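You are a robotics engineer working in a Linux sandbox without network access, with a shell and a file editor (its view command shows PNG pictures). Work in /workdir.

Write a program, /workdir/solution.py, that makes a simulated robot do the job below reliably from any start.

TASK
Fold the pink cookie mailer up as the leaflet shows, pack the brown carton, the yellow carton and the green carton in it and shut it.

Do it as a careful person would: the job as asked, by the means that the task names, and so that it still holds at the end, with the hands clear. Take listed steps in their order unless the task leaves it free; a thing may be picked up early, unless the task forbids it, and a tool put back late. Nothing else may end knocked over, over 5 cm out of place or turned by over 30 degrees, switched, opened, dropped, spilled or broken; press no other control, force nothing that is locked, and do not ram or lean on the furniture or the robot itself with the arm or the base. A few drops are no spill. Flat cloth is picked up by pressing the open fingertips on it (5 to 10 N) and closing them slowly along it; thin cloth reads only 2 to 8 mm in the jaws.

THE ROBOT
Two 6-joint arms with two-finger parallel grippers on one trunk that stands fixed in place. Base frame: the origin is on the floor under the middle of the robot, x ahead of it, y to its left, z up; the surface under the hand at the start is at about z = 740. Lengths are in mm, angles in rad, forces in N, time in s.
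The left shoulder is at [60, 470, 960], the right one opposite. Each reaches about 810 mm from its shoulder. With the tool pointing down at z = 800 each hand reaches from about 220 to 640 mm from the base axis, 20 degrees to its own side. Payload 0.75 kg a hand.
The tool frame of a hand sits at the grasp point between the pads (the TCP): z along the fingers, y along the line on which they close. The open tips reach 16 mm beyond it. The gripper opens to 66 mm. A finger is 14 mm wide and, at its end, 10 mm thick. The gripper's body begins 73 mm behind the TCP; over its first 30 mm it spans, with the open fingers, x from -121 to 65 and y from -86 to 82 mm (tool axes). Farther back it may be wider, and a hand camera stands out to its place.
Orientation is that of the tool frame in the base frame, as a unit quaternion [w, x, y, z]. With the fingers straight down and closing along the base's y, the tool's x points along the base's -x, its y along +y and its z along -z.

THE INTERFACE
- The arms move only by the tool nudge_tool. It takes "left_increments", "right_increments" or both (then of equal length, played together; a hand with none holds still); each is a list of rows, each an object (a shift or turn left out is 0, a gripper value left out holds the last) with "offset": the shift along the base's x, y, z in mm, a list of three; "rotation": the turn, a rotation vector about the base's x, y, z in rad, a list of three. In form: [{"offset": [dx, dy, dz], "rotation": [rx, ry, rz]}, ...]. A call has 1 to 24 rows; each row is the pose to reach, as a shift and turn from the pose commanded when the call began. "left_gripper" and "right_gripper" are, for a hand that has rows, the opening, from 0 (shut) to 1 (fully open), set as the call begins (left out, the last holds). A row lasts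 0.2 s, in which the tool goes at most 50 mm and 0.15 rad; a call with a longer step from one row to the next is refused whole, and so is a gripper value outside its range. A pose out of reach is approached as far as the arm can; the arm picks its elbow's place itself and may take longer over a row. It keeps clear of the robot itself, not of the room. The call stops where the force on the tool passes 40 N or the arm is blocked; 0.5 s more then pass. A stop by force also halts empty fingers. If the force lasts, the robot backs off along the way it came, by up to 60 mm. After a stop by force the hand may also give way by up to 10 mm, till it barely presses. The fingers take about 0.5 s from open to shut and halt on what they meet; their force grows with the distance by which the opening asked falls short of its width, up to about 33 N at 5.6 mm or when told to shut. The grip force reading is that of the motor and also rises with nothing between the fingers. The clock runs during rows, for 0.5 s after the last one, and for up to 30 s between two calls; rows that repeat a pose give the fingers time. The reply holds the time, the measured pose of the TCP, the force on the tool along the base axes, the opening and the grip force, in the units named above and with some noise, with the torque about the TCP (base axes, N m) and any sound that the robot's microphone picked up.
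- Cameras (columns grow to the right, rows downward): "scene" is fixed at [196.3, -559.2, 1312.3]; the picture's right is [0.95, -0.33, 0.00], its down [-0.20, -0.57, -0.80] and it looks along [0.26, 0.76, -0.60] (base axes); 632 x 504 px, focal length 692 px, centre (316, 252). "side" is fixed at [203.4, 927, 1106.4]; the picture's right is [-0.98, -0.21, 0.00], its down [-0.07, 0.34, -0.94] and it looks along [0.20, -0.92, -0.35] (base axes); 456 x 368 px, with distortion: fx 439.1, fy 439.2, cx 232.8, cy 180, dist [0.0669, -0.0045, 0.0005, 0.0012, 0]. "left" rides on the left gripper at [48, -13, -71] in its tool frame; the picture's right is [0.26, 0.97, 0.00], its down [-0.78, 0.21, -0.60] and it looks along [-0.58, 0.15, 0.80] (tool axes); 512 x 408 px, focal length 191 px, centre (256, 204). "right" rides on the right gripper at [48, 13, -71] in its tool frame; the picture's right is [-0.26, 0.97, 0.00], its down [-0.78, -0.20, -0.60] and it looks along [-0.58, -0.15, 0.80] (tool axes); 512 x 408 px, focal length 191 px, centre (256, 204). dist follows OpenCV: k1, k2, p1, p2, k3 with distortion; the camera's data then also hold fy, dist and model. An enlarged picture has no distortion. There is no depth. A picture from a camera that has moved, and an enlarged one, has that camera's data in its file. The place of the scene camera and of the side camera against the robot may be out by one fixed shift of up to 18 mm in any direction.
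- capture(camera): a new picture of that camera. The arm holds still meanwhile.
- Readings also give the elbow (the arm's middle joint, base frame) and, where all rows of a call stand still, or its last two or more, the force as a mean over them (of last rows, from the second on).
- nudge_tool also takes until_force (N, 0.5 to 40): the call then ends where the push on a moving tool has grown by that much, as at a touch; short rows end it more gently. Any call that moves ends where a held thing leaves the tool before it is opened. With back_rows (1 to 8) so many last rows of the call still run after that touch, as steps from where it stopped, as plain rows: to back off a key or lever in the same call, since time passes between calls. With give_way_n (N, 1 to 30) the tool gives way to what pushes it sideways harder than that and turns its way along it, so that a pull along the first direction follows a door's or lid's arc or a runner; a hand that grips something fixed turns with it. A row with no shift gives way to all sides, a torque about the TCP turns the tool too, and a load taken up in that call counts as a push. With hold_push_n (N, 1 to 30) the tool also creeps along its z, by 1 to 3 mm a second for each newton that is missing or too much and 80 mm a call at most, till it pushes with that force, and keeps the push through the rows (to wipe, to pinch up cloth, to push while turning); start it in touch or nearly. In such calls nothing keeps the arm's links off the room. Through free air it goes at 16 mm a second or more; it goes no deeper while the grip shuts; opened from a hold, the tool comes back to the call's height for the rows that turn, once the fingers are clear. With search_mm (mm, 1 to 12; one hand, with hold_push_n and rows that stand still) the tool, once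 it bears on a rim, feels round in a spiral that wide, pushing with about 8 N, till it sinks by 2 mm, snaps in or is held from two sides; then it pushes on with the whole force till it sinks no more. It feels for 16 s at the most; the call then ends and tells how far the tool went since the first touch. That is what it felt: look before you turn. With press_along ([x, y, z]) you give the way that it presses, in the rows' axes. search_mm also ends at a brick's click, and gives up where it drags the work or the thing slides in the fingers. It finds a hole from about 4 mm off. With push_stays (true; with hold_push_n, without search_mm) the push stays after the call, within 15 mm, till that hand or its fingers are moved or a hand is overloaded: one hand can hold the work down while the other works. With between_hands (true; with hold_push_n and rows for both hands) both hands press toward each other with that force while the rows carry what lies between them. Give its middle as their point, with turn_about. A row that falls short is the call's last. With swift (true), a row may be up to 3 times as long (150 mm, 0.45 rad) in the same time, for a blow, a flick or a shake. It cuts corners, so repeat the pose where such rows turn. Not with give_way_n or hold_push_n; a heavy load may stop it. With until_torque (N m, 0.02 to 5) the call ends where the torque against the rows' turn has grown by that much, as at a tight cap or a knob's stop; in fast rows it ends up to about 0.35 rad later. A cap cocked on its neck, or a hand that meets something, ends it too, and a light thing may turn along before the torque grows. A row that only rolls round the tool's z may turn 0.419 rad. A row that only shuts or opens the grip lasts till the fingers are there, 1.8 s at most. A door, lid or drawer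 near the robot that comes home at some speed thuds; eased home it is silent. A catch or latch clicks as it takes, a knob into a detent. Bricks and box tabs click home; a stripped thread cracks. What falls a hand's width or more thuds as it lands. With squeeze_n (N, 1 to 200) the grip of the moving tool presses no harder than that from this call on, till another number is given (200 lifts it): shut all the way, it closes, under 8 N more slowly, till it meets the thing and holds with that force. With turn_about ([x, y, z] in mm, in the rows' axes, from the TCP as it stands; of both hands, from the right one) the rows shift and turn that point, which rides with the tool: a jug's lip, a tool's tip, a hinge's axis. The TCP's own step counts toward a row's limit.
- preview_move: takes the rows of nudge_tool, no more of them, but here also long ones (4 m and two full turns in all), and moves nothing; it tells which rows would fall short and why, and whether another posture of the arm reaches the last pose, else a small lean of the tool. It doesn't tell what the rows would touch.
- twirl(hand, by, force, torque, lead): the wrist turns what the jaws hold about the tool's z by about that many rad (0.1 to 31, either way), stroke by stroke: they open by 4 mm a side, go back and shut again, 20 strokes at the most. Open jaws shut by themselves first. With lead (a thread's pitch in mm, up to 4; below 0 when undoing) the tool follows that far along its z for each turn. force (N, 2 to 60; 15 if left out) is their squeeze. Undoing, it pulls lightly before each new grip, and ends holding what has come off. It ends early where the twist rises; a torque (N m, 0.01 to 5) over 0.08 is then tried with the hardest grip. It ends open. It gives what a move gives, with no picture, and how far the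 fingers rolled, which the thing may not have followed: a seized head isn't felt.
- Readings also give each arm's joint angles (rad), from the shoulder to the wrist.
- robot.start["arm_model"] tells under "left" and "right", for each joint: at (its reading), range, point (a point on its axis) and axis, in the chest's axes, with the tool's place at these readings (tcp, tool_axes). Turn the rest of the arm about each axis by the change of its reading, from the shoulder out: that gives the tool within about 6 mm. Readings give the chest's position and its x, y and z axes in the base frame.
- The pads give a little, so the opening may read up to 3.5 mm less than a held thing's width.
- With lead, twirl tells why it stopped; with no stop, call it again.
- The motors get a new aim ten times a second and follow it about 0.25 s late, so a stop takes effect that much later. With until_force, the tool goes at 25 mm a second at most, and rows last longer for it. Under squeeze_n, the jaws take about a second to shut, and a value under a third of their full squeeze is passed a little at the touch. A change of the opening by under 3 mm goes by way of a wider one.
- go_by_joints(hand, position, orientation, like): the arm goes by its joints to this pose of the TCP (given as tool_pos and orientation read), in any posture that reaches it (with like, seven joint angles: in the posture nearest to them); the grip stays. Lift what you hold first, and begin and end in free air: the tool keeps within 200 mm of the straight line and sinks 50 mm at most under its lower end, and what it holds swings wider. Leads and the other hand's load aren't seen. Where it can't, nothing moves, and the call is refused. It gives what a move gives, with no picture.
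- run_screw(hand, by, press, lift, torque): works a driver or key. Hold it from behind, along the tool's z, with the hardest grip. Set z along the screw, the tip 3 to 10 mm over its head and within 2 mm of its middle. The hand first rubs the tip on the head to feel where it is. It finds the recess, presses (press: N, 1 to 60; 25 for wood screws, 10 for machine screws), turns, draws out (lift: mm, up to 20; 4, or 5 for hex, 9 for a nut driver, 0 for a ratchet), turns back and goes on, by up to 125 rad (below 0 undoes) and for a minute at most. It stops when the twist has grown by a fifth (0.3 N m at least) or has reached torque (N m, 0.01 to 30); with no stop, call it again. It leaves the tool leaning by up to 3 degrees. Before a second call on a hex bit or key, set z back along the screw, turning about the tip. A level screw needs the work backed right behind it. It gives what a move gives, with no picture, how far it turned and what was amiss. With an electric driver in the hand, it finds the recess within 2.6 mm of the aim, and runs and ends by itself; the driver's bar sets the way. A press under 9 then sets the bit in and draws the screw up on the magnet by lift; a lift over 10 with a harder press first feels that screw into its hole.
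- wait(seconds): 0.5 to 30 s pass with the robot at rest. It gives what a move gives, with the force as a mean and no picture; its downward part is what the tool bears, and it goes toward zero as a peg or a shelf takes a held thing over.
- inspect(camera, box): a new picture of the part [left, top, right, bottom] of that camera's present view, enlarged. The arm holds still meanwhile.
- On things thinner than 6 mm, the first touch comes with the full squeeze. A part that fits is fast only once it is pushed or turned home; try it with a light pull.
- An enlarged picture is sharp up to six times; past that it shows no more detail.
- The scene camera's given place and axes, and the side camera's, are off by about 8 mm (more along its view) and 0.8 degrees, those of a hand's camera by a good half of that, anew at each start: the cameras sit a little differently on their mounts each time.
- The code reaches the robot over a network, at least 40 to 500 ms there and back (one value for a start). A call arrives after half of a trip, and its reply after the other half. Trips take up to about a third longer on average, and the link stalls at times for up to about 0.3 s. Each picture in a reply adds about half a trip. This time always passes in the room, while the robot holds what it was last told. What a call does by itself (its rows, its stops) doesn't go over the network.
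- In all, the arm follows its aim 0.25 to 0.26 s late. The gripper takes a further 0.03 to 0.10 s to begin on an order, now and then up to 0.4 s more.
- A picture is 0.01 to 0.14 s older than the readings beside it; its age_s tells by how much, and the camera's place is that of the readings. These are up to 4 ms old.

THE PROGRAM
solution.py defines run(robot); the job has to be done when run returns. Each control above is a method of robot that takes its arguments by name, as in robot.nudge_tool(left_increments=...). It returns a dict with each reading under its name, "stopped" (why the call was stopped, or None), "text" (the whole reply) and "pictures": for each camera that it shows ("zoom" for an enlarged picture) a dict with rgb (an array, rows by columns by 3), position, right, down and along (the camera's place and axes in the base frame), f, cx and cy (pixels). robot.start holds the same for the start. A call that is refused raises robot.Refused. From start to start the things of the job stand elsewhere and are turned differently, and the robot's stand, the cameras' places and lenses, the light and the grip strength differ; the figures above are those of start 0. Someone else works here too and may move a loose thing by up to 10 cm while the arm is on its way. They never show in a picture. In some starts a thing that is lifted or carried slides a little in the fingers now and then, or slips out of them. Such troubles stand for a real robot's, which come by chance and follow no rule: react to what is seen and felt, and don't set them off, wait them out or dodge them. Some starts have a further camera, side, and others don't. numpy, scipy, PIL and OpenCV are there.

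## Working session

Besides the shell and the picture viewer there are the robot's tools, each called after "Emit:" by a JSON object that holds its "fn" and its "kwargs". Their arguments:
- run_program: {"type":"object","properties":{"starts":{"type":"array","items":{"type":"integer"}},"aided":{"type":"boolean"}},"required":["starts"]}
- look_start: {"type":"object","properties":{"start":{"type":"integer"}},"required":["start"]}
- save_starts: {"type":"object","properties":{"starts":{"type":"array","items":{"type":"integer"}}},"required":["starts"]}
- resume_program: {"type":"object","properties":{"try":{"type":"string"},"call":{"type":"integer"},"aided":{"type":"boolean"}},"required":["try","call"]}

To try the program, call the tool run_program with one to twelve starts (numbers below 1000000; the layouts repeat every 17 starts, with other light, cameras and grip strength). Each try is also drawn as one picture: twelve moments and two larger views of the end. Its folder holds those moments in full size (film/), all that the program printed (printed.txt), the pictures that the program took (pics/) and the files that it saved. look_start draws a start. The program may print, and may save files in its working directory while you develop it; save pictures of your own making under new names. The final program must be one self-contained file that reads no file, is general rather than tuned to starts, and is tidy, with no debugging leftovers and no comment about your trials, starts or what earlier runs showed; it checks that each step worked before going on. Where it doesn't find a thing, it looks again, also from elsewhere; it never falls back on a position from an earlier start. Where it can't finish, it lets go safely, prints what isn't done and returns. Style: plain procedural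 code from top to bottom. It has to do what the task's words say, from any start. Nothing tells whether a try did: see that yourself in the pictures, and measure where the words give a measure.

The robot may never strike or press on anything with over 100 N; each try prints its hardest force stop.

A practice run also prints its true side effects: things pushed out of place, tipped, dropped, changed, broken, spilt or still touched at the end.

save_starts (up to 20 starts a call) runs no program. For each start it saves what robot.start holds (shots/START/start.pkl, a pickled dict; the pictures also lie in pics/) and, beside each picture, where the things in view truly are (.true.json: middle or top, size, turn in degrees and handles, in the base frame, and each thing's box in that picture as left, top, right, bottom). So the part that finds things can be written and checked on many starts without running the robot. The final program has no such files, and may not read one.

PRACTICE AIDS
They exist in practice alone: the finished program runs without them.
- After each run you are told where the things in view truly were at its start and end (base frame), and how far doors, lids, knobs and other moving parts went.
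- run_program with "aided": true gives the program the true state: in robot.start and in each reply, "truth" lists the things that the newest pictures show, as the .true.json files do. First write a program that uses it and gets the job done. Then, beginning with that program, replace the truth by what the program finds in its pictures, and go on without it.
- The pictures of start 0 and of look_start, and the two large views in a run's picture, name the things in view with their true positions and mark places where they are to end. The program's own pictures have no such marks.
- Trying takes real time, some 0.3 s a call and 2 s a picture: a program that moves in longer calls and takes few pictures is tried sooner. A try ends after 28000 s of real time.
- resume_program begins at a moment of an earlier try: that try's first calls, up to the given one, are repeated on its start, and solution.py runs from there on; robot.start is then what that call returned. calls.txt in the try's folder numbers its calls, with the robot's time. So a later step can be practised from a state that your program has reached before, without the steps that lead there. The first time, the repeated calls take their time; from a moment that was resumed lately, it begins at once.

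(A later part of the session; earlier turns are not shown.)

```bash
cd /workdir/dev; cat st.py st2.py st3.py
```

```text
def world(R): return g.B[1].T@R
def slide(x,y,yaw,press=13):
    g.what='drag'; p0,a0=g.B[0],yaw_of(g.B[1]); p1=V(x,y,p0[2])
    def spot(h,t,k): return p0+(p1-p0)*k+rz(a0+(yaw-a0)*k)@t
    def cost(h,t): return sum(max(0,280-p[0])*3+max(0,math.hypot(p[0]-60,p[1]-470*SIDE[h])-610)*2+max(0,p[0]-450)*.3 for p in (spot(h,t,k) for k in (0,.5,1)))-abs(t[1])*.1
    T={h:min((V(u,SIDE[h]*v,3.3) for u,v in ((25,180),(25,125),(78,112),(160,105),(80,60),(150,60))),key=lambda t:cost(h,t)) for h in H2}; print(T)
    R={h:lean(90*SIDE[h],18,0) for h in H2}
    def W(k,dz,f=None): return {h:(spot(h,T[h],k)+Z*dz-R[h]@low(R[h]),R[h],NOF if f is None else f[h]) for h in H2}
    def play(seq,step,**kw): both({h:[w[h] for w in seq] for h in H2},step,**kw)
    down={h:-Z*press for h in H2}; pull={}
    for h in H2: d=spot(h,T[h],1)-spot(h,T[h],0); pull[h]=down[h]+d/max(norm(d),10)*.4*press
    goj2(W(0,70),{h:0 for h in H2}); play([W(0,8)],12); play([W(0,0),W(0,0,down)],3,free=False)
    grab={h:meas(h)[0]-W(0,0)[h][0] for h in H2}; play([W(k,0,pull) for k in np.linspace(0,1,6)],9,free=False); E=W(1,0,pull)
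    for _ in range(3):
        miss={h:(W(1,0)[h][0]+grab[h]-meas(h)[0])*V(1,1,0) for h in H2}; print('miss',miss,force('left'),force('right'))
        if max(norm(m) for m in miss.values())<3: break
        E={h:(E[h][0]+miss[h],*E[h][1:]) for h in H2}; play([E],5,free=False)
    g.B=(p1,rz(yaw)); play([W(1,0,down),W(1,0),W(1,10)],5,free=False); play([W(1,90)],30)
def wall_now(name,mock): return mock if mocked() else g.T[name]['now']
def front_up():
    h='left'; v=68; g.what='front'; R=ry(-3)@lean(90,28,-90); c=V(low(R)[0],-33,14)
    def pad(u,z,fu=0,fz=0): return C(V(u,v,z),R,c,V(fu,0,fz))
    goj(h,pad(-120,60),grip=66)
    hold('right',V(18,-20,0),world(lean(-90,33,90)),22)
    for k in range(8):
        refind(); b0=wall_now('front wall',(0,9,25,65)[min(k,3)])
        if b0>55: break
        e=-51.4-57.4*cos(b0); gap=min(57.4*sin(b0),18); z0=57.4*sin(b0)-gap
        go(h,pad(e-8,z0+7),step=7); go(h,pad(e-7,z0+3),step=2); settle(h)
        if b0<6:
            go(h,[pad(e-7,1),pad(e-7,1,0,-5)],step=2,free=False)
            held(h,[pad(e,1,3,-6),pad(e+1,1,8,-8),pad(e+1,1,8,-20)],4,22); print('push',at(h,c),g.B[1].T@force(h))
            W=[pad(e+1,1,11,0)]+[pad(-51.4-56*cos(b),1+56*sin(b),11*cos(b)+2*sin(b),3*cos(b)-11*sin(b)) for b in (5,10,20,30,40)]; top=40
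        else:
            top=115 if b0>14 else 68
            def z(b): return max(.5,57.4*sin(b)-gap) if b<=70 else np.interp(b,[70,95],[54-gap,36])
            W=[pad(e-3,z(b0))]+[pad(-51.4-(57.4*cos(b) if b<90 else z(b)/math.tan(math.radians(b))),z(b),np.interp(b,[b0,b0+8,60,90,115],[4,7,7,7,9])) for b in np.linspace(b0,top,14)]
        held(h,W,6,22); print('lifted',at(h,c),g.B[1].T@force(h),g.B[1].T@force('right')); see('',(-50,0,30),150)
        a=at(h,c); held(h,[pad(a[0]-15,min(a[2],38)),pad(-118 if top<90 else -95,min(a[2],38))],10,22)
    g.ang={'front':65}; p,R=g.aim[h]; go(h,(p+Z*50,R)); unhold('right',90); refind()
def reared(theta,pitch,v=62,s=27,push=0,turn=0):
    G=ry(pitch); Q=ry(theta)
    return C(V(51.4,0,1.35)+Q@V(-102.8,0,0)+G@V(0,v,s),G@lean(90,25,-90),f=Q@V(push,0,turn))
def carry(h,pose,x,y,yaw):
    p0,a0=g.B[0],yaw_of(g.B[1]); W=[]
    for k in np.linspace(0,1,5)[1:]: g.B=(p0+(V(x,y,p0[2])-p0)*k,rz(a0+(yaw-a0)*k)); W.append(pose())
    go(h,W,step=12,free=False)
def back_up():
    h,o='left','right'; g.what='back'; p,R,_=reared(0,0)
    goj(h,(p+Z*45+g.B[1]@V(-9,0,0),R),grip=66); go(h,(p+g.B[1]@V(-9,0,0),R),step=10); settle(h); go(h,[(p+g.B[1]@V(-9,0,0),R)],grip=0,free=False); show(h,'pinched'); g.ang={'front':90}
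    go(h,reared(0,0),free=False); carry(h,lambda:reared(0,0),298,135,-16); see('turned')
    hold(o,V(96,-72,0),ry(16)@lean(-90,20,0),20); save('held')
    pitch=lambda b:np.interp(b,[0,90,127],[0,10,27])
    b0=0
    for a in (30,60,90):
        held(h,[reared(b,pitch(b),push=np.interp(b,[0,70,90],[2,3,12]),turn=min(3.5,b/12)) for b in np.linspace(b0,a,6)[1:]],8,20,0); b0=a; see('rear %d'%a,(50,0,60),200); show(h)
    unhold(o,20); go(o,C(V(130,-200,120),lean(-90,15,0))); see('alone',(50,0,60),200); save('alone')
    for a in (110,126):
        go(h,[reared(b,pitch(b),push=np.interp(b,[90,126],[12,6]),turn=4) for b in np.linspace(b0,a,5)[1:]],step=8,free=False); b0=a; see('rear %d'%a,(50,0,60),200); show(h)
    call('wait',seconds=30); see('waited',(50,0,60),200)
    for a in (80,40,0):
        go(h,[reared(b,pitch(b),push=np.interp(b,[60,90,110,126],[0,6,8,6])) for b in np.linspace(b0,a,7)[1:]],step=12,free=False); b0=a; see('down %d'%a,(50,0,60),200)
    g.ang={'front':90,'back':78}; carry(h,lambda:reared(0,0),350,100,0); save('moved')
    go(h,[reared(0,k)[:2]+(-Z*4,) for k in (10,20,28)],step=8,free=False); see('front over'); call('wait',seconds=30)
    go(h,[reared(0,k) for k in (15,0,-10)],step=8,free=False); go(h,[reared(0,-10)],grip=50,free=False); p,R=g.aim[h]; go(h,(p-R[:,2]*70,R)); refind()
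def ori(h,fw,out,roll): return ry(fw)@lean(90*SIDE[h],out,roll*SIDE[h])
def table_at(x,xs,rows_): return [np.interp(x,xs,c) for c in zip(*rows_)]
def unpinch(h,back=0):
    if back: go(h,[reared(0,0)],step=8,free=False)
    go(h,[g.aim[h]],grip=50,free=False); p,R=g.aim[h]; go(h,(p-R[:,2]*60,R))
def need(ok,why):
    if not ok and not mocked(): raise SystemError(why)
def gripped(h): return 1.2<g.r[h+'_grip_width']<4.5
def front_up2():
    h,o='right','left'; v=-55; g.what='front'; R=rz(8)@ori(h,-4,33,-90); c=V(low(R)[0],33*np.sign(-R[0,1]),14)
    def pad(u,z,fu=0,fz=0): return C(V(u,v,z),R,c,V(fu,0,fz))
    goj(h,pad(-120,70),grip=66)
    hold(o,V(33,12,0),ori(o,20,24,90),16)
    for k in range(7):
        refind(); b0=wall_now('front wall',(0,65)[min(k,1)])
        if b0>52: break
        e=-51.4-57.4*cos(b0); gap=min(57.4*sin(b0),14); z0=57.4*sin(b0)-gap
        go(h,pad(e-7,z0+7),step=7); go(h,pad(e-6,z0+3),step=2); settle(h)
        if b0<5:
            go(h,[pad(e-6,1),pad(e-6,1,0,-5)],step=2,free=False)
            held(h,[pad(e,1,3,-6),pad(e+1,1,8,-8),pad(e+1,1,8,-20)],4,16)
        else: held(h,[pad(e-3,z0+2),pad(e+1,z0+2,7,-2)],4,16)
        gap=max(gap-2,0)
        def edge(b): return pad(-51.4-56.4*cos(b),57.4*sin(b)-gap,np.interp(b,[0,30,65],[9,7,4]),np.interp(b,[0,20,65],[1,2,-2]))
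        held(h,[edge(b) for b in np.linspace(b0,65,14)],6,16); print('lifted',at(h,c))
        held(h,[pad(-66,46-gap/2,4,-3),pad(-55,38,6,-2),pad(-37,35,8,-3)],6,16); see('',(-50,0,30),150)
        g.ang={'front':65}; held(h,[pad(-60,38),pad(-100,38),pad(-116,36)],12,16)
    need(b0>52,'front wall'); g.ang={'front':90}
    g.grip=27; p,R,_=reared(0,0); held(h,[(p+g.B[1]@V(-15,0,0),R),(p+g.B[1]@V(28,0,0),R)],8,16); go(h,(p,R,-Z*2),step=9,grip=0,free=False); show(h,'pinched')
    need(gripped(h),'pinch'); unhold(o,80); goj(o,(V(350,330,900),ori(o,0,0,0))); seat(h); refind()
def seat(h):
    p,R=g.aim[h]; go(h,[(p,R,-Z*6)],free=False); g.grip=tob(tip(h))[2]-1.35; print('grip',g.grip)
def reared(theta,pitch,v=-62,push=0,turn=0):
    G=ry(pitch); Q=ry(theta)
    return C(V(51.4,0,1.35)+Q@V(-102.8,0,0)+G@V(0,v,g.grip),G@ori('right',0,22,-90),f=Q@V(push,0,turn))
def back_up2(top=132):
    h,o='right','left'; g.what='back'
    go(h,reared(0,0),free=False); carry(h,lambda:reared(0,0),320,70,0); go(h,reared(0,14),free=False); carry(h,lambda:reared(0,14),286,30,-14); see('turned')
    hold(o,V(96,72,0),ori(o,14,25,0),18)
    pitch=lambda b:np.interp(b,[0,90,135],[14,15,38])
    held(h,[reared(b,pitch(b),push=np.interp(b,[0,70,90],[2,3,12]),turn=min(3.5,b/12)) for b in np.linspace(0,90,16)[1:]],8,18,0); see('rear 90',(50,0,60),200); show(h)
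    unhold(o,20); go(o,C(V(130,220,120),ori(o,0,15,0)))
    go(h,[reared(b,pitch(b),push=np.interp(b,[90,132],[12,7]),turn=4.5) for b in np.linspace(90,top,8)[1:]],step=8,free=False); show(h)
    call('wait',seconds=30); see('waited',(50,0,60),200)
    go(h,[reared(b,pitch(b),push=np.interp(b,[60,90,110,132],[0,6,8,7])) for b in np.linspace(top,50,12)[1:]],step=12,free=False)
    carry(h,lambda:reared(45,10),340,25,-7); go(h,[reared(b,b/5) for b in (35,20,10,0)],step=12,free=False)
    g.ang={'front':90,'back':68}; carry(h,lambda:reared(0,0),375,20,0)
    go(h,[reared(0,k)[:2]+(-Z*4,) for k in (10,20,28)],step=8,free=False); see('front over'); go(h,[reared(0,15)],step=8,free=False)
def front_over(h,top=158,b0=55):
    """the other hand holds the side panel"""
    s=SIDE[h]; g.what='over'; c=V(0,0,14); Rf=lambda b:ori(h,np.interp(b,[70,top],[0,-8]),10,-165)
    def pad(b,r,f=0): return C(V(-51.4-r*cos(b)-8*sin(b)**2,s*30,1.3+r*sin(b)-2*cos(b)),Rf(b),c,V(sin(b),0,cos(b))*f)
    goj(h,C(V(-115,s*30,85),Rf(0),c),grip=0); go(h,C(V(-113,s*30,22),Rf(0),c),step=12)
    g.ang_path=lambda k:{'front':50+(top-50)*k}
    held(h,[pad(b,np.interp(b,[40,70,110,top],[45,36,42,46]),max(0,b-60)/90*7) for b in np.linspace(35,top,16)],8,18); see('over',(-30,0,30),160); show(h); call('wait',seconds=30)
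    g.ang_path=lambda k:{'front':top+(88-top)*k}
    held(h,[pad(b,48,max(0,b-85)/65*7) for b in np.linspace(top,70,6)],12,18); p,R=g.aim[h]; go(h,(p+Z*60,R)); see('front',(-30,0,30),160)
def ear(h,k,wall=88,over=145,wait=5):
    """k=-1 front, +1 back"""
    s=SIDE[h]; g.what='ear'; name=('fear' if k<0 else 'bear')+h[0].upper(); c=V(0,0,14); W=[]
    for b in np.linspace(-35,over,13):
        w=wall if k<0 else wall+np.interp(b,[0,40,90,145],[0,6,0,-12]); up=V(k*cos(w),0,sin(w)); n=V(-k*sin(w),0,cos(w))
        e=V(0,s,0)*cos(b)+n*sin(b); m=n*cos(b)-V(0,s,0)*sin(b)
        R=ori(h,0,20,-165) if k<0 else ori(h,np.interp(b,[0,60],[10,-5]),50,-70)
        W.append(C(V(k*51.4,s*90,1.3)+up*(20 if k<0 else np.interp(b,[0,50],[30,17]))+e*np.interp(b,[25,60],[35,31])-m*11,R,c,m*np.clip(b/50,0,3)))
    p,R,_=W[0]; goj(h,(p+g.B[1]@V(0,s*60,70),R),grip=0); go(h,[(p+g.B[1]@V(0,s*40,12),R),W[0]],step=15)
    g.ang_path=lambda t:{name:max(0,-35+(over+35)*t)}
    go(h,W,step=9,free=False); see('ear in',(0,60*s,30),150); show(h); call('wait',seconds=wait)
    g.ang[name]=75; p,R,_=W[6]
    go(h,[w[:2] for w in W[-2:5:-2]]+[(p+g.B[1]@V(0,s*45,25),R),(p+g.B[1]@V(0,s*70,70),R)],step=14,free=False); see('ear out',(0,60*s,30),150)
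def pinch_front2(h):
    g.what='pinch'; s=SIDE[h]; p,R,_=C(V(-53,s*getattr(g,'pv',55),getattr(g,'pz',28)),ori(h,0,getattr(g,'pl',20),90)); goj(h,(p-R[:,2]*60,R),grip=50); go(h,(p,R),step=12); settle(h); go(h,[(p,R,-Z*2)],grip=0,free=False); show(h,'pinched'); need(gripped(h),'pinch')
def away(h): p,R=g.aim[h]; go(h,(p+g.B[1]@V(0,SIDE[h]*90,40),R))
def grasped(h,wall=90):
    Q=ry(wall-90); return C(V(-51.4,0,1.35)+Q@V(0,SIDE[h]*getattr(g,'pv',55),g.grip),Q@ori(h,0,getattr(g,'pl',20),90))
def TS(h,vv,z,t=0,fz=0,fw=0,u=2): return C(V(u,SIDE[h]*vv,z),ori(h,fw,t,-(180-2*min(t,45))),f=-Z*fz)
def side_wall2(h,pivot=213,tilt=10,fw=0):
    s=SIDE[h]; o=OTHER[h]; g.what='side'; S=h[0].upper(); near=((0,60*s,40),130)
    def T(vv,z,t=0,fz=0): return TS(h,vv,z,t,fz,fw*(1-t/45),2+fw*.7*(1-t/45)*min(z,60)/60)
    def roll(k): return tilted(lambda:grasped(o),s*k,-s*pivot)
    def A(b,r,t): return T(93+r*cos(b),1+r*sin(b),t)
    goj(h,T(265,90,45),grip=0)
    go(o,[roll(k) for k in np.linspace(0,tilt,4)],step=10,free=False); see('tilted')
    go(h,[T(240,35,45),T(192,30,45)],step=15)
    rows({h:line(T(192,30,45),A(22,90,45),n=8),o:[roll(k) for k in np.linspace(tilt,0,9)[1:]]},free=False); see('down')
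    g.ang_path=lambda k:{'outer'+S:min(90,25+80*k)}
    go(h,[A(*w) for w in ((40,88,45),(55,88,45),(70,88,30),(85,88,12),(95,86,0))],step=8,free=False); see('swept',*near)
    need(g.T[h+' outer wall']['now']>72,'outer wall'); g.ang['top'+S]=80
    go(h,line(T(86,87),T(112,87),n=3),grip=52,step=50,free=False); see('open',*near)
    go(h,[T(95,86),T(82,76),T(74,60)],step=8,free=False); see('roll',*near)
    g.ang['inner'+S]=80
    go(h,[T(74,18)],step=8,free=False); see('down',*near); show(h); save('rolled'+S)
def cornered(h,w,out=0,fz=0):
    Q=ry(90-w); R=Q@ori(h,0,55,-90); return C(V(51.4,0,1.35)+Q@V(-23,SIDE[h]*80,22)-R[:,2]*out,R,f=-Z*fz)
def corner(h,w):
    g.what='corner'; goj(h,cornered(h,w,70),grip=66); go(h,cornered(h,w,25),step=15); settle(h); go(h,cornered(h,w),step=8); see('at corner')
    go(h,[cornered(h,w)],grip=0,squeeze_n=20,free=False); show(h,'corner')
    g.ang_path=lambda k:{'back':w+(88-w)*k}
    go(h,[cornered(h,b,0,2) for b in np.linspace(w,92,6)],step=6,free=False); see('upright'); show(h)
def side_click(h,fw=-12):
    s=SIDE[h]; S=h[0].upper(); near=((0,60*s,40),130); g.ang['inner'+S]=100
    def T(vv,z,fz=0): return TS(h,vv,z,0,fz,fw,0)
    def step(w,*t,**kw): r=go(h,T(*t),grip=w,step=3,free=False,**kw); see('%d %s'%(w,t),*near); show(h); return 'click' in r['text']
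    step(36,80,20); step(22,85,23); step(0,89,26); go(h,T(89,26,17),step=3,free=False)
    for n in (15,12,9):
        if step(0,89,26,17,squeeze_n=n): break
    go(h,[T(89,24)],grip=40,squeeze_n=200,free=False); see('let go',*near); go(h,TS(h,89,85,0,0,fw,-10))
def top_press(h,fw=-12):
    g.what='top'
    def T(z,fz=0): return TS(h,88,z,0,fz,fw,-3)
    go(h,T(80),grip=0); go(h,T(66),step=5)
    for f in (12,22): go(h,[T(62),T(62,f)],step=4,free=False); see('top %d'%f,(0,60*SIDE[h],40),130); show(h)
    go(h,[T(63),T(100)],step=10,free=False)
```

```bash
cd /workdir/dev; cat st4.py st5.py ex.py
```

```text
def side_grip(h,out=0,fz=0):
    R=ori(h,-8,0,-180); return C(V(-24,SIDE[h]*89.7,38)-R[:,2]*out,R,f=-Z*fz)
def hold_side(h):
    g.what='hold'; p,R,_=side_grip(h,70); goj(h,(p+g.B[1]@V(-10,SIDE[h]*110,20),R),grip=36); go(h,(p,R)); go(h,side_grip(h,30),step=15); settle(h); go(h,side_grip(h),step=8); go(h,[side_grip(h,0,8)],grip=0,free=False); show(h,'held')
def free_side(h):
    go(h,[side_grip(h)],grip=34,free=False); go(h,side_grip(h,80),step=15)
def lid_frame(w,l):
    """origin on the lid crease; x points to the lid's outer side, z along the lid"""
    return V(51.4+58*cos(w),0,1.35+58*sin(w)),ry(90-w-l)
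def lid_now(): return wall_now('back wall',86),wall_now('lid',0)
def tuck(h,top=120,wait=5):
    s=SIDE[h]; g.what='tuck'; w,l=lid_now()
    def T(a,out=0):
        H,Q=lid_frame(w-a/25,l-a/12); A=Q@ry(-a); return C(H+Q@V(0,0,99.4)+A@V(0,s*(56+out),31),A@ori(h,0,80,90))
    p,R,_=T(0,70); goj(h,(p,R),grip=50); go(h,T(0),step=12); settle(h); go(h,[T(0)],grip=0,free=False); show(h,'pinched'); need(gripped(h),'tuck pinch')
    a0=0
    for a in (top,):
        g.ang_path=lambda k:{'tuck':a0+(a-a0)*k,'lid':-(a0+(a-a0)*k)/12,'back':w-a/25}; go(h,[T(b) for b in np.linspace(a0,a,9)[1:]],step=10,free=False); see('tuck %d'%a,(30,0,110),170); show(h); a0=a
    call('wait',seconds=wait); g.ang.update(tuck=70,lid=0,back=w)
    go(h,[T(b) for b in np.linspace(top,top*.58,5)[1:]],step=12,free=False); go(h,[T(top*.58)],grip=30,free=False); go(h,T(top*.58,70),step=14); see('tuck free',(30,0,110),170)
def pincer(h,n,v,z,w,lean_=62):
    """the front finger's pad at n ahead of the lid"""
    H,Q=g.lid; R=Q@ori(h,0,lean_,90); return C(H+Q@V(-n,SIDE[h]*v,z),R,V(0,-np.sign(R[0,1])*w/2,14))
def tuck2(h,width=6,wait=10):
    g.what='tuck2'; g.lid=lid_frame(*lid_now()); near=((30,0,110),170); T=lambda n,v,z,w=40:pincer(h,n,v,z,w,72)
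    goj(h,T(30,125,135),grip=40); go(h,T(30,48,130),step=15)
    for b,w in ((90,(30,48,106)),(120,(29,48,85)),(145,(22,48,68))):
        g.ang['tuck']=b; go(h,T(*w),step=7,free=False); see(str(w),*near)
    g.ang['tuck']=175; go(h,line(T(22,48,68),T(width-1.5,48,66,width),n=3),grip=width,step=50,free=False); see('squeezed',*near); show(h); call('wait',seconds=wait)
    go(h,line(T(width-1.5,48,66,width),T(52,48,66,66),n=4),grip=66,step=50,free=False); g.ang['tuck']=108
    go(h,[T(54,160,70,66)],step=14,free=False); see('tuck free',*near)
def wing(h,width=14,wait=5):
    s=SIDE[h]; g.what='wing'; g.lid=lid_frame(*lid_now()); name='wing'+h[0].upper(); near=((30,40*s,100),150); T=lambda n,v,w=66:pincer(h,n,v,42,w)
    goj(h,T(-24,165),grip=66); go(h,T(-22,114),step=15)
    g.ang_path=lambda k:{name:130*k}; go(h,[T(*w) for w in ((10,112),(25,103),(33,90),(32,74),(23,56))],step=7,free=False)
    g.ang[name]=150
    go(h,line(T(23,56),T(width,54,width+1.5),n=3),grip=width+1.5,step=50,free=False); see('squeezed',*near); show(h); call('wait',seconds=wait)
    go(h,line(T(width,54,width+1.5),T(33,60),n=3),grip=66,step=50,free=False); g.ang[name]=88
    go(h,[T(33,90),T(30,170)],step=12,free=False); see('wing free',*near)
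def guide(h,z=0,fz=0):
    R=ori(h,-22,62,90) if 0 else ori(h,-18,8,-180); return C(V(-53,SIDE[h]*48,60+z),R,f=-Z*fz)
def shut(h):
    o=OTHER[h]; s=SIDE[h]; g.what='shut'; w,l=lid_now(); near=((10,0,70),170); H=V(52.5,0,59.3); R=ori(h,0,48,90)
    goj(o,backstop(o,25),grip=0); go(o,backstop(o),step=8)
    def T(e,off=0,fz=0):
        d=V(-cos(e),0,sin(e)); n=V(sin(e),0,cos(e)); r=np.interp(e,[0,40,100],[62,62,75])
        return C(H+d*r+n*(1.5+off+9.7*sin(e)+6*abs(cos(e)))+V(0,s*42,0),R,f=-Z*fz-n*np.interp(e,[40,90],[5,0])*(off==0))
    p,_,_=T(97,22); goj(h,(p+g.B[1]@V(0,s*90,30),R@np.eye(3) if 0 else T(0)[1]),grip=0); go(h,T(97,22),step=15); e0=97
    for e in (60,40,30,22,15,8,0):
        g.ang_path=lambda k:{'lid':max(0,180-w-(e0+(e-e0)*k)+5)}
        go(h,[T(b) for b in np.linspace(e0,e,4)[1:]],step=7,free=False); e0=e; see('e %d'%e,*near); show(h); need(norm(force(h))<19,'jam')
    for f in (5,11): go(h,T(0,0,f),step=3,free=False); see('press %d'%f,*near); show(h)
    save('pressed'); call('wait',seconds=30)
    go(h,[T(0),T(0,8)],step=3,free=False); see('up 8',*near); go(h,T(0,30),step=6,free=False); see('up 30',*near); go(h,T(0,90),step=12,free=False); see('up',*near); away(h); see('end',*near)
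def backstop(h,out=0): return C(V(-53-10.5-out,SIDE[h]*45,38),ori(h,0,42,90))
def tuck3(h,wait=10):
    g.what='tuck3'; g.lid=lid_frame(*lid_now()); near=((30,0,110),170); T=lambda n,z,w=44:pincer(h,n,25,z,w,25)
    goj(h,T(30,135),grip=44); go(h,T(30,105),step=15); g.ang['tuck']=145; go(h,[T(29,85),T(24,66)],step=7,free=False); see('down',*near)
    g.ang['tuck']=180; go(h,line(T(24,66),T(2,64,3),n=3),grip=0,step=50,free=False); see('squeezed',*near); show(h); call('wait',seconds=wait)
    go(h,line(T(2,64,3),T(52,70,66),n=4),grip=66,step=50,free=False); g.ang['tuck']=112
    go(h,[T(56,135,66)],step=14,free=False); see('tuck free',*near)
def stopper(h,out=0): return C(V(-53-10-out,SIDE[h]*12,34),rz(SIDE[h]*18)@ori(h,0,62,-90))
def fork(h,e,w,fw,back=90,out=0,press=0,a=30):
    """the rear pad's corner on the lid (at elevation e), a from its front crease"""
    n=V(sin(e),0,cos(e)); X=V(51.4+58*cos(back),0,59.3)+V(-cos(e),0,sin(e))*(99.4-a)+n*(1.35+out)
    R=ori(h,fw,57,-90); ax=ry(fw)@-Z
    return C(X+V(0,SIDE[h]*10,0),R,V(7*np.sign(R[:,0]@ax),w/2*np.sign(R[0,1]),14),-n*press)
def shut2(h):
    s=SIDE[h]; o=OTHER[h]; g.what='shut2'; w,l=lid_now(); near=((10,0,70),170); e0=180-w-l
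    def W(e): return np.interp(e,[38,50],[27,56])
    def T(e,**k): return fork(h,e,W(e),np.interp(e,[30,96],[-14,30]),np.interp(e,[60,96],[90,w]),a=np.interp(e,[40,96],[30,22]),**k)
    p,R,_=stopper(o,8); goj(o,(p+g.B[1]@V(0,-s*110,70),R),grip=0); go(o,(p,R)); go(o,stopper(o),step=8)
    p,R,_=T(e0,out=12); goj(h,(p+g.B[1]@V(20,s*110,40),R),grip=56); go(h,[(p+g.B[1]@V(20,0,30),R),(p,R)],step=25); settle(h)
    for e in (70,50,38,30,20):
        g.ang_path=lambda k:{'lid':max(0,180-w-(e0+(e-e0)*k)),'tuck':np.interp(e0+(e-e0)*k,[38,50],[118,104])}
        go(h,[T(b,press=np.interp(b,[40,96],[4,0])) for b in np.linspace(e0,e,4)[1:]],step=7,grip=W(e),free=False); e0=e; see('e %d'%e,*near); show(h); need(norm(force(h))<19,'jam')
    need(g.T['lid']['now']>60,'lid'); p,R,_=stopper(o,8); go(o,[(p,R),(p+g.B[1]@V(0,-s*120,70),R)])
    def P_(e,f=4,up=0):
        R=ori(h,0,57,-90); return C(V(51.4-64*cos(e),s*10,61+64*sin(e)+up),R,V(7*np.sign(-R[2,0]),33*np.sign(R[0,1]),14),-Z*f)
    g.ang['lid']=78; go(h,line(T(20,press=4),P_(19),n=4),grip=66,step=50,free=False); see('opened',*near); show(h)
    g.ang['lid']=96
    for e,f in ((8,4),(0,4),(0,9),(0,15)): go(h,P_(e,f),step=4,free=False); see('e %d %d'%(e,f),*near); show(h)
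    save('pressed'); call('wait',seconds=10)
    for up in (8,30,80): go(h,P_(0,0,up),step=5,free=False); see('up %d'%up,*near)
    away(h); see('end',*near)
def pick(name,h='right',pitch=-18):
    g.what='pick'; c=g.T[name]; best=None
    for az in (c['yaw']+90,c['yaw']-90):
        R=rz(az)@ori(h,pitch,0,-180); p=V(*c['centre'][:2],757)-R@V(0,0,14); q=solve(h,p,R); q2=solve(h,p+Z*90,R)
        if q is not None and q2 is not None:
            k=min(q[4],q2[4],.6)-abs(q[5]+2.2)*.05-((p+R@V(-121,0,-138))[0]<215)
            if best is None or k>best[0]: best=(k,p,R)
    need(best is not None,'reach'); _,p,R=best
    goj(h,(p+V(0,-min(70,p[1]+290),130),R),grip=62); go(h,[(p+Z*50,R),(p+Z*25,R)],step=20); settle(h); go(h,(p,R),step=8); go(h,[(p,R)]*2,grip=0,squeeze_n=15,free=False); show(h,'picked'); go(h,[(p+Z*45,R),(p+V(0,-min(70,p[1]+290),130),R)],step=20)
def place(v,h='right',pitch=-18):
    g.what='place'; R=ori(h,pitch,0,-180); T=lambda v,z,fz=0:C(V(3,v,z),R,f=-Z*fz)
    goj(h,T(-170,150)); go(h,T(v,120)); go(h,T(v,72),step=20); settle(h); go(h,T(v,24),step=10); go(h,T(v,20,1),step=3,free=False); show(h,'down')
    go(h,[T(v,20)],grip=46,squeeze_n=200,free=False); go(h,T(v,45),step=10)
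    if v:
        s=np.sign(v); go(h,T(s*6,45),grip=0,step=12); go(h,T(s*6,16),step=10); go(h,T(s*26,16),step=5,free=False); go(h,[T(s*20,18),T(s*15,45)],step=10)
    go(h,[T(v/2,110),T(-200,150)],step=25)
def nudge(name,d,h='right'):
    g.what='nudge'; R=ori(h,0,45,-180); p=V(*g.T[name]['centre'][:2],768)-R@low(R)
    goj(h,(p+V(0,-80,60),R),grip=0); go(h,(p+Z*8,R),step=15); go(h,[(p,R),(p,R,-Z*4)],step=4,free=False); go(h,(p+d,R,-Z*4),step=12,free=False); go(h,[(p+d+Z*5,R),(p+d+Z*100,R)],step=20); see('nudged',(100,-150,0),250)
    if mocked(): g.T[name]['centre']=(V(*g.T[name]['centre'])+d).tolist()
def pack():
    for name,v in (('green carton',42),('yellow carton',-42),('brown carton',0)):
        if v==0: nudge(name,V(10,-110,0))
        pick(name); refind(); place(v); refind(); zoom('right',(0,0,20),100); print(name,tob(V(*g.T[name]['centre'])),g.T[name]['yaw'],g.T[name]['n']-g.n)
def rear(h,out=0,f=0): return C(V(56+10+out,SIDE[h]*20,26),rz(-SIDE[h]*22)@ori(h,0,54,-90),f=V(-f,0,0))
def astride(h,e,t,al=34,at=30,back=88,out=0,press=0,push=0,fw=None,w=None):
    """pose and opening with the rear pad's corner on the lid and the front pad's on the tuck"""
    dl=V(cos(e),0,-sin(e)); dt=V(-cos(t-e),0,-sin(t-e)); n=V(sin(e),0,cos(e)); m=V(-sin(t-e),0,cos(t-e)); A=V(51.4+58*cos(back),0,59.3)-dl*99.4
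    if al is None: al=np.linalg.solve(np.c_[dl,-dt][[0,2]],(ry(fw)@V(w,0,0)+(m-n)*1.35)[[0,2]])[0]
    a=A+dl*al+n*(1.35+out)
    R=ori(h,fw,60,-90)
    return C(a+V(0,SIDE[h]*10,0),R,V(7*np.sign(R[:,0]@ry(fw)@-Z),w/2*np.sign(R[0,1]),14),-n*press+V(push,0,0)),w
def shut3(h):
    s=SIDE[h]; o=OTHER[h]; g.what='shut3'; w,l=lid_now(); t0=wall_now('tuck flap',58); near=((10,0,70),170); e0=180-w-l
    def T(e,**k): return astride(h,e,t0,np.interp(e,[40,96],[34,20]),back=np.interp(e,[60,96],[90,w]),fw=np.interp(e,[37,96],[6,28]),w=66,**k)[0]
    p,R,_=stopper(o,8); goj(o,(p+g.B[1]@V(0,-s*110,70),R),grip=0); go(o,(p,R)); go(o,stopper(o),step=8)
    p,R,_=T(e0,out=12); goj(h,(p+g.B[1]@V(20,s*110,50),R),grip=66); go(h,[(p+g.B[1]@V(20,0,40),R),(p,R)],step=25); settle(h)
    for e in (60,33,12):
        g.ang_path=lambda k:{'lid':max(0,180-w-(e0+(e-e0)*k))}
        go(h,[T(b,press=np.interp(b,[40,96],[3,0])) for b in np.linspace(e0,e,5)[1:]],step=7,free=False); e0=e; see('e %d'%e,*near); show(h)
        if e==33: p,R,_=stopper(o,8); go(o,[(p,R),(p+g.B[1]@V(0,-s*120,20),R)])
    g.ang['lid']=48; go(h,[T(30),T(45),T(50,out=25)],step=12,free=False); refind(); save('low'); shut4(h)
def shut4(h):
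    s=SIDE[h]; o=OTHER[h]; near=((10,0,70),170); g.what='shut4'; w=90
    p,R,_=rear(o,12); goj(o,(p+g.B[1]@V(0,-s*110,70),R),grip=0); go(o,(p,R)); go(o,rear(o,0),step=8)
    last=astride(h,37,55,34,fw=6,w=66,press=1)[0]; go(h,astride(h,37,55,34,fw=6,w=66,out=22)[0],step=12); settle(h); go(h,last,step=6,free=False); see('astride',*near)
    for e,t,fw,wd in ((37,75,-2,56),(37,92,-10,48),(36,108,-16,40),(29,108,-16,40),(23,108,-16,40)):
        W,wd=astride(h,e,t,None,fw=fw,w=wd,press=1.5+(37-e)/5,push=(t-50)/15); g.ang.update(tuck=t,lid=180-w-e)
        rows({h:line(last,W,n=3),o:[rear(o,0,(t-50)/15)]},{h:wd},free=False); last=W; see('e %d t %d w %d'%(e,t,wd),*near); show(h); show(o)
    need(g.T['lid']['now']>60,'lid')
    def P_(e,f=4,up=0):
        R=ori(h,0,57,-90); return C(V(51.4-64*cos(e),s*10,61+64*sin(e)+up),R,V(7*np.sign(-R[2,0]),33*np.sign(R[0,1]),14),-Z*f)
    rows({h:line(last,P_(22),n=4),o:[rear(o,0)]},{h:66},free=False); see('opened',*near); show(h)
    g.ang.update(lid=96,tuck=90)
    for e,f in ((8,4),(0,4),(0,10)): go(h,P_(e,f),step=4,free=False); see('e %d %d'%(e,f),*near); show(h)
    p,R,_=rear(o,12); go(o,[(p,R),(p+g.B[1]@V(0,-s*120,70),R)]); save('pressed')
    for up in (8,30,80): go(h,P_(0,0,up),step=5,free=False); see('up %d'%up,*near)
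    away(h); call('wait',seconds=30); see('end',*near)
def tipc(R,d): return V(7*np.sign(d@R[:,0]),9.7*np.sign(d@R[:,1]),14)
def lid_down(h):
    s=SIDE[h]; o=OTHER[h]; g.what='lid_down'; w,l=lid_now(); near=((10,0,70),170); e0=180-w-l; R=rz(-s*22)@ori(h,0,54,-90); c=tipc(R,V(-1,0,-1))
    def T(e,out=0):
        n=V(sin(e),0,cos(e)); H=V(51.4+58*cos(np.interp(e,[60,e0],[90,w])),0,59.3)
        return C(H+V(-cos(e),0,sin(e))*78+n*(1.35+out),R,c,-n*np.interp(e,[30,e0],[2,0])*(out==0))
    p,Q,_=stopper(o,8); goj(o,(p+g.B[1]@V(0,-s*110,70),Q),grip=0); go(o,(p,Q)); go(o,stopper(o),step=8)
    p,Q,_=T(e0,14); goj(h,(p+g.B[1]@V(0,s*120,40),Q),grip=0); go(h,(p,Q),step=25)
    g.ang_path=lambda k:{'lid':max(0,180-w-(e0+(33-e0)*k))}
    go(h,[T(b) for b in np.linspace(e0,33,9)],step=7,free=False); see('e 33',*near); show(h)
    g.ang['lid']=36; go(h,[T(45),T(60),T(80,14)],step=12,free=False); refind()
def rear2(h,out=0,f=0):
    R=rz(-SIDE[h]*26)@ori(h,0,53,-90); return C(V(54.5+out,SIDE[h]*18,22),R,tipc(R,V(-1,0,-1)),f=V(-f,0,0))
def tuck_in(h,a=33):
    s=SIDE[h]; o=OTHER[h]; g.what='tuck_in'; near=((10,0,70),170); w,l=wall_now('back wall',85),wall_now('lid',36); t0=wall_now('tuck flap',55); e0=180-w-l
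    R=rz(s*22)@ori(h,0,63,-90); c=tipc(R,V(1,0,-1)); cr=tipc(rz(s*26)@ori(o,0,53,-90),V(-1,0,-1))
    def T(e,t,out=0):
        m=V(-sin(t-e),0,cos(t-e)); X=V(51.4+58*cos(np.interp(t,[t0,90],[w,88])),0,59.3)+V(-cos(e),0,sin(e))*99.4+V(-cos(t-e),0,-sin(t-e))*np.interp(t,[t0,90],[a,a])
        return C(X+m*(1.35+out),R,c,-m*min(max(0,t-t0),.42*t)*4.4/a)
    p,Q,_=rear2(o,25); go(o,[(p+Z*80,Q),(p,Q)]); go(o,rear2(o,0),step=8); stop=rear2(o)
    p,Q,_=stopper(h,8); go(h,[(p+Z*5,Q),(p+Z*50,Q),(p+Z*140+g.B[1]@V(-8,0,0),Q),T(e0,t0,18)]); settle(h); last=T(e0,t0); go(h,last,step=6,free=False); see('touch',*near)
    for e,t in (((e0+41)/2,t0+2),(41,t0+5),(39,72),(38,88),(37,103),(29,103),(22,102)):
        g.ang.update(tuck=t,lid=180-w-e); W=T(e,t)
        rows({h:line(last,W,6),o:[(*stop[:2],g.B[1]@V(-max(0,t-60)/8,0,0))]},free=False); last=W; see('e %d t %d'%(e,t),*near); d=at(o,cr)[0]-54.5; print('   ',at(h,c),g.B[1].T@force(h),d)
        if t>70 and d>0 and not mocked(): g.B=(tow(V(d,0,0)),g.B[1])
    g.ang.update(tuck=95); p=last[0]; rows({h:line(last,(p+g.B[1]@V(-17,0,0),last[1]),n=6),o:line((*stop[:2],g.f[o]),stop,n=6)},free=False); see('released',*near); go(h,(p+g.B[1]@V(-28,0,15),last[1]),step=6,free=False)
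    p,Q,_=rear2(o,12); go(o,[(p,Q),(p+g.B[1]@V(0,-s*120,70),Q)]); refind(); save('in')
def press_lid(h):
    s=SIDE[h]; g.what='press'; near=((10,0,70),170); R=rz(s*22)@ori(h,0,63,-90); c=tipc(R,V(1,0,-1))
    T=lambda u,z,f=0:C(V(u,0,z),R,c,-Z*f)
    go(h,[T(-70,135),T(-18,125)]); g.ang.update(lid=95,tuck=88)
    for z,f in ((75,3),(60,4),(58,9)): go(h,T(-24,z,f),step=5,free=False); see('z %d'%z,*near); show(h)
    for z in (68,100): go(h,T(-24,z),step=5,free=False); see('up %d'%z,*near)
    away(h); call('wait',seconds=30); see('end',*near)
def C(t,R,corner=V(0,0,14),f=NOF):
    R=g.B[1]@R; return tow(t)-R@corner,R,g.B[1]@f
def low(R):
    """the lowest corner of the shut fingertips"""
    return V(-7*np.sign(R[2,0])*(abs(R[2,0])>.03),-9.7*np.sign(R[2,1])*(abs(R[2,1])>.03),14)
def at(h,c): p,R=meas(h); return tob(p+R@c)
def hold(h,t,R,press=15):
    c=low(R); t=V(*t[:2],3.3)
    goj(h,C(t+V(0,0,40),R,c),grip=0); go(h,C(t+V(0,0,8),R,c),step=6); go(h,[C(t,R,c),C(t,R,c,V(0,0,-press))],step=3,free=False); show(h,'hold')
def see(tag='',t=(0,0,30),mm=260):
    zoom('scene',t,mm); angles(tag)
def catch(h,e,d,R,c,push=8,w=0,z=1):
    """bring corner c against the edge at e (outward normal d)"""
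    Z=V(0,0,1); e=V(*e[:2],z)
    goj(h,C(e+d*10+Z*40,R,c),grip=w); go(h,C(e+d*9+Z*8,R,c),step=6); go(h,C(e+d*7+Z*3,R,c),step=2)
    go(h,[C(e+d*6,R,c,-Z*1.5),C(e,R,c,-Z*1.5),C(e-d*1.5,R,c,-Z*3-d*push)],step=2,free=False); show(h,'push')
    return at(h,c)*V(1,1,0)+Z*z
Z=V(0,0,1)
def lean(az,tilt,roll=0): return rv(V(-sin(az),cos(az),0)*math.radians(tilt))@rz(roll)@DOWN
def yaw_of(R): return math.degrees(math.atan2(R[1,0],R[0,0]))
def mocked(): return getattr(g,'mock',0)
def refind():
    if not mocked(): see(); frame()
def drag(h,spot,x,y,yaw,press=8):
    R=lean(0,0,0); t=V(*spot,3.5); g.what='drag'
    goj(h,C(t+Z*40,R),grip=66); go(h,C(t+Z*8,R),step=6); go(h,[C(t,R),C(t,R,f=-Z*press)],step=3,free=False); show(h,'press')
    (p0,R0),a0=g.B,yaw_of(g.B[1]); p1=V(x,y,p0[2]); W=[]
    for k in np.linspace(0,1,6)[1:]: g.B=(p0+(p1-p0)*k,rz(a0+(yaw-a0)*k)); W.append(C(t,R,f=-Z*press))
    go(h,W,step=8,free=False); show(h,'dragged'); go(h,[C(t,R),C(t+Z*8,R)],step=4,free=False); go(h,C(t+Z*70,R))
def held(h,W,step=3,press=25,k=.8):
    """h follows W while the other hand holds the blank down and takes the push"""
    o=OTHER[h]; A=path(h,W,step); p,R=g.aim[o]
    return rows({h:A,o:[(p,R,-w[2]*V(k,k,0)-Z*press) for w in A]},free=False)
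def ring(H,axis,e,Rf,c,ff,a0,a1):
    W=[]
    for b in np.linspace(a0,a1,max(2,int(abs(a1-a0)/5)+1))[1:]:
        Q=rv(axis*math.radians(b)); W.append(C(H+Q@((e(b) if callable(e) else e)-H),Rf(b),c(b) if callable(c) else c,Q@ff(b)))
    return W
def scoop(h,H,d,L,R,top,push=9,lift=4.5,press=22,tries=3):
    """lift the flat panel's edge at H+d*L by the friction of the pad; returns the angle reached"""
    c=V(low(R)[0],33*np.sign(R[:,1]@d),14); e=(H+d*L)*V(1,1,0)+Z; axis=np.cross(d,Z); H=H*V(1,1,0)+Z*1.2
    for k in range(tries):
        (go if k else goj)(h,C(e+d*9+Z*35,R,c),grip=66); go(h,C(e+d*8+Z*7,R,c),step=7); go(h,C(e+d*7+Z*3,R,c),step=2); settle(h)
        go(h,[C(e+d*7,R,c),C(e+d*7,R,c,-Z*5)],step=2,free=False); a=at(h,c); print('down',a,g.B[1].T@force(h))
        held(h,[C(e,R,c,-Z*5-d*3),C(e-d*1.5,R,c,-Z*4-d*push)],3,press); a=at(h,c); print('push',a,g.B[1].T@force(h))
        if (a-e)@d<-7: held(h,[C(a+Z*20,R,c)],8,press); continue
        held(h,ring(H,axis,lambda b:e-d*1.5,lambda b:R,c,lambda b:-d*push+Z*min(lift,b*lift/12),0,top),4,press)
        r=at(h,c)-H; ang=math.degrees(math.atan2(r[2],r@d)); print('lifted',ang,math.hypot(r[2],r@d),g.B[1].T@force(h))
        if math.hypot(r[2],r@d)>L-8: return ang,c
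        held(h,[C(at(h,c)+Z*10,R,c)],8,press)
    raise SystemError('no scoop')
def fine(*names): return ' '.join('%s=%.1f%s'%(short(k),g.T[k]['now'],'' if g.T[k]['n']>=g.n-1 else '?') for k in names)
def arc_state(h,c,H,d):
    r=at(h,c)-H; return math.degrees(math.atan2(r[2],r@d)),math.hypot(r[2],r@d)
def both(W,step=8,**kw): return rows({h:path(h,W[h],step) for h in H2},**kw)
def goj2(goal,grip=None): return rows({h:jpath(h,goal[h]) for h in H2},grip)
def unhold(h,up=60):
    p,R=g.aim[h]; go(h,[(p,R),(p+Z*10,R)],step=4,free=False); go(h,(p+Z*up,R))
def drag2(x,y,yaw,press=13):
    g.what='drag'; T={h:V(25,SIDE[h]*175,3.3) for h in H2}; p0,a0=g.B[0],yaw_of(g.B[1]); p1=V(x,y,p0[2])
    R={h:lean(SIDE[h]*90,15,-SIDE[h]*90) for h in H2}; c={h:low(R[h]) for h in H2}
    def all_(dz,f=NOF): return {h:C(T[h]+Z*dz,R[h],c[h],f) for h in H2}
    goj2(all_(60),{h:0 for h in H2}); both({h:[w] for h,w in all_(8).items()},12)
    A=all_(0); B=all_(0,-Z*press); both({h:[A[h],B[h]] for h in H2},3,free=False)
    g.B=(p1,rz(yaw)); E=all_(0); d={h:(E[h][0]-A[h][0]) for h in H2}; f={h:d[h]/max(norm(d[h]),10)*.4*press-Z*press for h in H2}; W={h:[] for h in H2}
    for k in np.linspace(0,1,6):
        g.B=(p0+(p1-p0)*k,rz(a0+(yaw-a0)*k))
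        for h,w in all_(0).items(): W[h].append((*w[:2],f[h]))
    both(W,9,free=False); both({h:[all_(0,-Z*press)[h],all_(0)[h],all_(10)[h]] for h in H2},5,free=False); both({h:[w] for h,w in all_(70).items()},30)
def lid_up(top=90,push=7):
    h='left'; d=V(.94,.345,0); e=V(194.8,101.7,1.); H=V(51.4,0,1.2); axis=V(0,-1,0); g.what='lid'
    Rf=lambda b:rz(21)@ry(3)@lean(90,np.interp(b,[25,60],[15,25]),-90); R=Rf(0); c=V(low(R)[0],33*np.sign(R[:,1]@d),14)
    goj(h,C(e+d*9+Z*35,R,c),grip=66); go(h,C(e+d*8+Z*7,R,c),step=7); go(h,C(e+d*7+Z*3,R,c),step=2); settle(h)
    go(h,[C(e+d*7,R,c),C(e+d*7,R,c,-Z*5)],step=2,free=False); print('down',at(h,c),g.B[1].T@force(h))
    held(h,[C(e,R,c,-Z*6-d*3),C(e-d*1.5,R,c,-Z*6-d*push)],3,22); print('push',at(h,c),g.B[1].T@force(h))
    held(h,[C(e-d*1.5,R,c,-Z*22-d*push)],3,22); print('press',at(h,c),g.B[1].T@force(h)); see('',(120,40,60),170)
    a0=0
    for a in (3,10,18,25,45,60,75,top):
        held(h,ring(H,axis,lambda b:e-d*np.interp(b,[55,80],[1.5,12]),Rf,c,lambda b:-d*np.interp(b,[10,30,55,80],[push,4,3,0])+Z*min(2,b/3),a0,a),5,22); a0=a
        see('',(120,40,60),170); w,l,k=(g.T.get(n,{'now':0})['now'] for n in ('back wall','lid','left lid wing'))
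        print(a,at(h,c),'at %.1f r %.1f'%arc_state(h,c,H,V(1,0,0)),g.B[1].T@force(h),'edge z %.1f'%(58*sin(w)+85.4*sin(w+l)+19.5*sin(k)*cos(w+l)))
        if g.T['back wall']['now']<a*.3-1 and not mocked(): return
    held(h,ring(H,axis,lambda b:e-d*12,Rf,c,lambda b:NOF,top,25),12,22); see('',(120,40,60),170)
def wall_pose(h,wall,v=-40,s=27,tilt=12):
    """h's fingertips on the front wall, s above its crease"""
    Q=ry(wall-90); return C(V(-51.4,0,1.2)+Q@V(0,v,s),Q@lean(90*SIDE[h],tilt,90*SIDE[h]))
def tilted(f,theta,v):
    """f() with the box frame rolled about its line at v"""
    B=g.B; Q=rx(theta); g.B=(tow(V(0,v,0)-Q@V(0,v,0)),B[1]@Q); w=f(); g.B=B; return w
def pinch_front(h,wall=80):
    g.what='pinch'; v=62*SIDE[h]; p,R,_=wall_pose(h,wall,v)
    goj(h,(p-R[:,2]*70,R),grip=50); go(h,(p,R),step=12); settle(h); go(h,[(p,R)],grip=0,free=False); show(h,'pinched')
def side_wall(h):
    s=SIDE[h]; o=OTHER[h]; v=-62*s; g.what='side'; wall=73
    def T(vv,z,tilt,w=0): return C(V(12,s*vv,z),lean(90*s,tilt,-s*(180-2*tilt)),V(0,0,14))
    goj(h,T(265,90,45),grip=0)
    go(o,[tilted(lambda:wall_pose(o,80,v),s*k,-s*213) for k in (0,4,8,12)],step=10,free=False)
    go(h,[T(240,45,45),T(196,42,45)],step=15)
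    rows({h:line(T(196,42,45),T(175,35,45),n=8),o:[tilted(lambda:wall_pose(o,wall+k*.6,v),s*k,-s*213) for k in np.linspace(12,0,9)[1:]]},free=False); see('down')
    for w in ((150,35,45),(130,38,45),(115,44,35),(104,48,22)): go(h,T(*w),step=8,free=False); see(str(w))
    go(o,wall_pose(o,90,v),step=6,free=False); see('upright'); save('under')
    go(h,[T(106,70,10),T(108,92,0)],step=8,free=False); see('up')
    go(h,[T(126,92,0)],grip=52,free=False); see('open'); save('open')
    for b in (20,45,70,90):
        go(h,T(26+90-42*sin(b),60+np.interp(b,[0,90],[32,42])*cos(b),0),step=8,free=False); see('roll %d'%b,(0,60*s,40),130)
    for z in (45,30,18):
        go(h,T(74,z,0),step=8,free=False); see('down %d'%z,(0,60*s,40),130); show(h)
    save('rolled')
    for w,c in ((36,80),(22,85),(12,89),(0,90)):
        go(h,T(c,18,0),grip=w,step=3,free=False); see('shut %d'%w,(0,60*s,40),130); show(h)
    go(h,[T(90,18,0)],grip=30,free=False); go(h,T(90,90,0)); see('free',(0,60*s,40),130); save('side')
def recover():
    for h in H2: g.cmd[h]=read(h); g.aim[h]=meas(h); g.q[h]=jq(h); g.s[h]=np.zeros(6); g.bend[h]=np.zeros(6); g.f[h]=NOF
```

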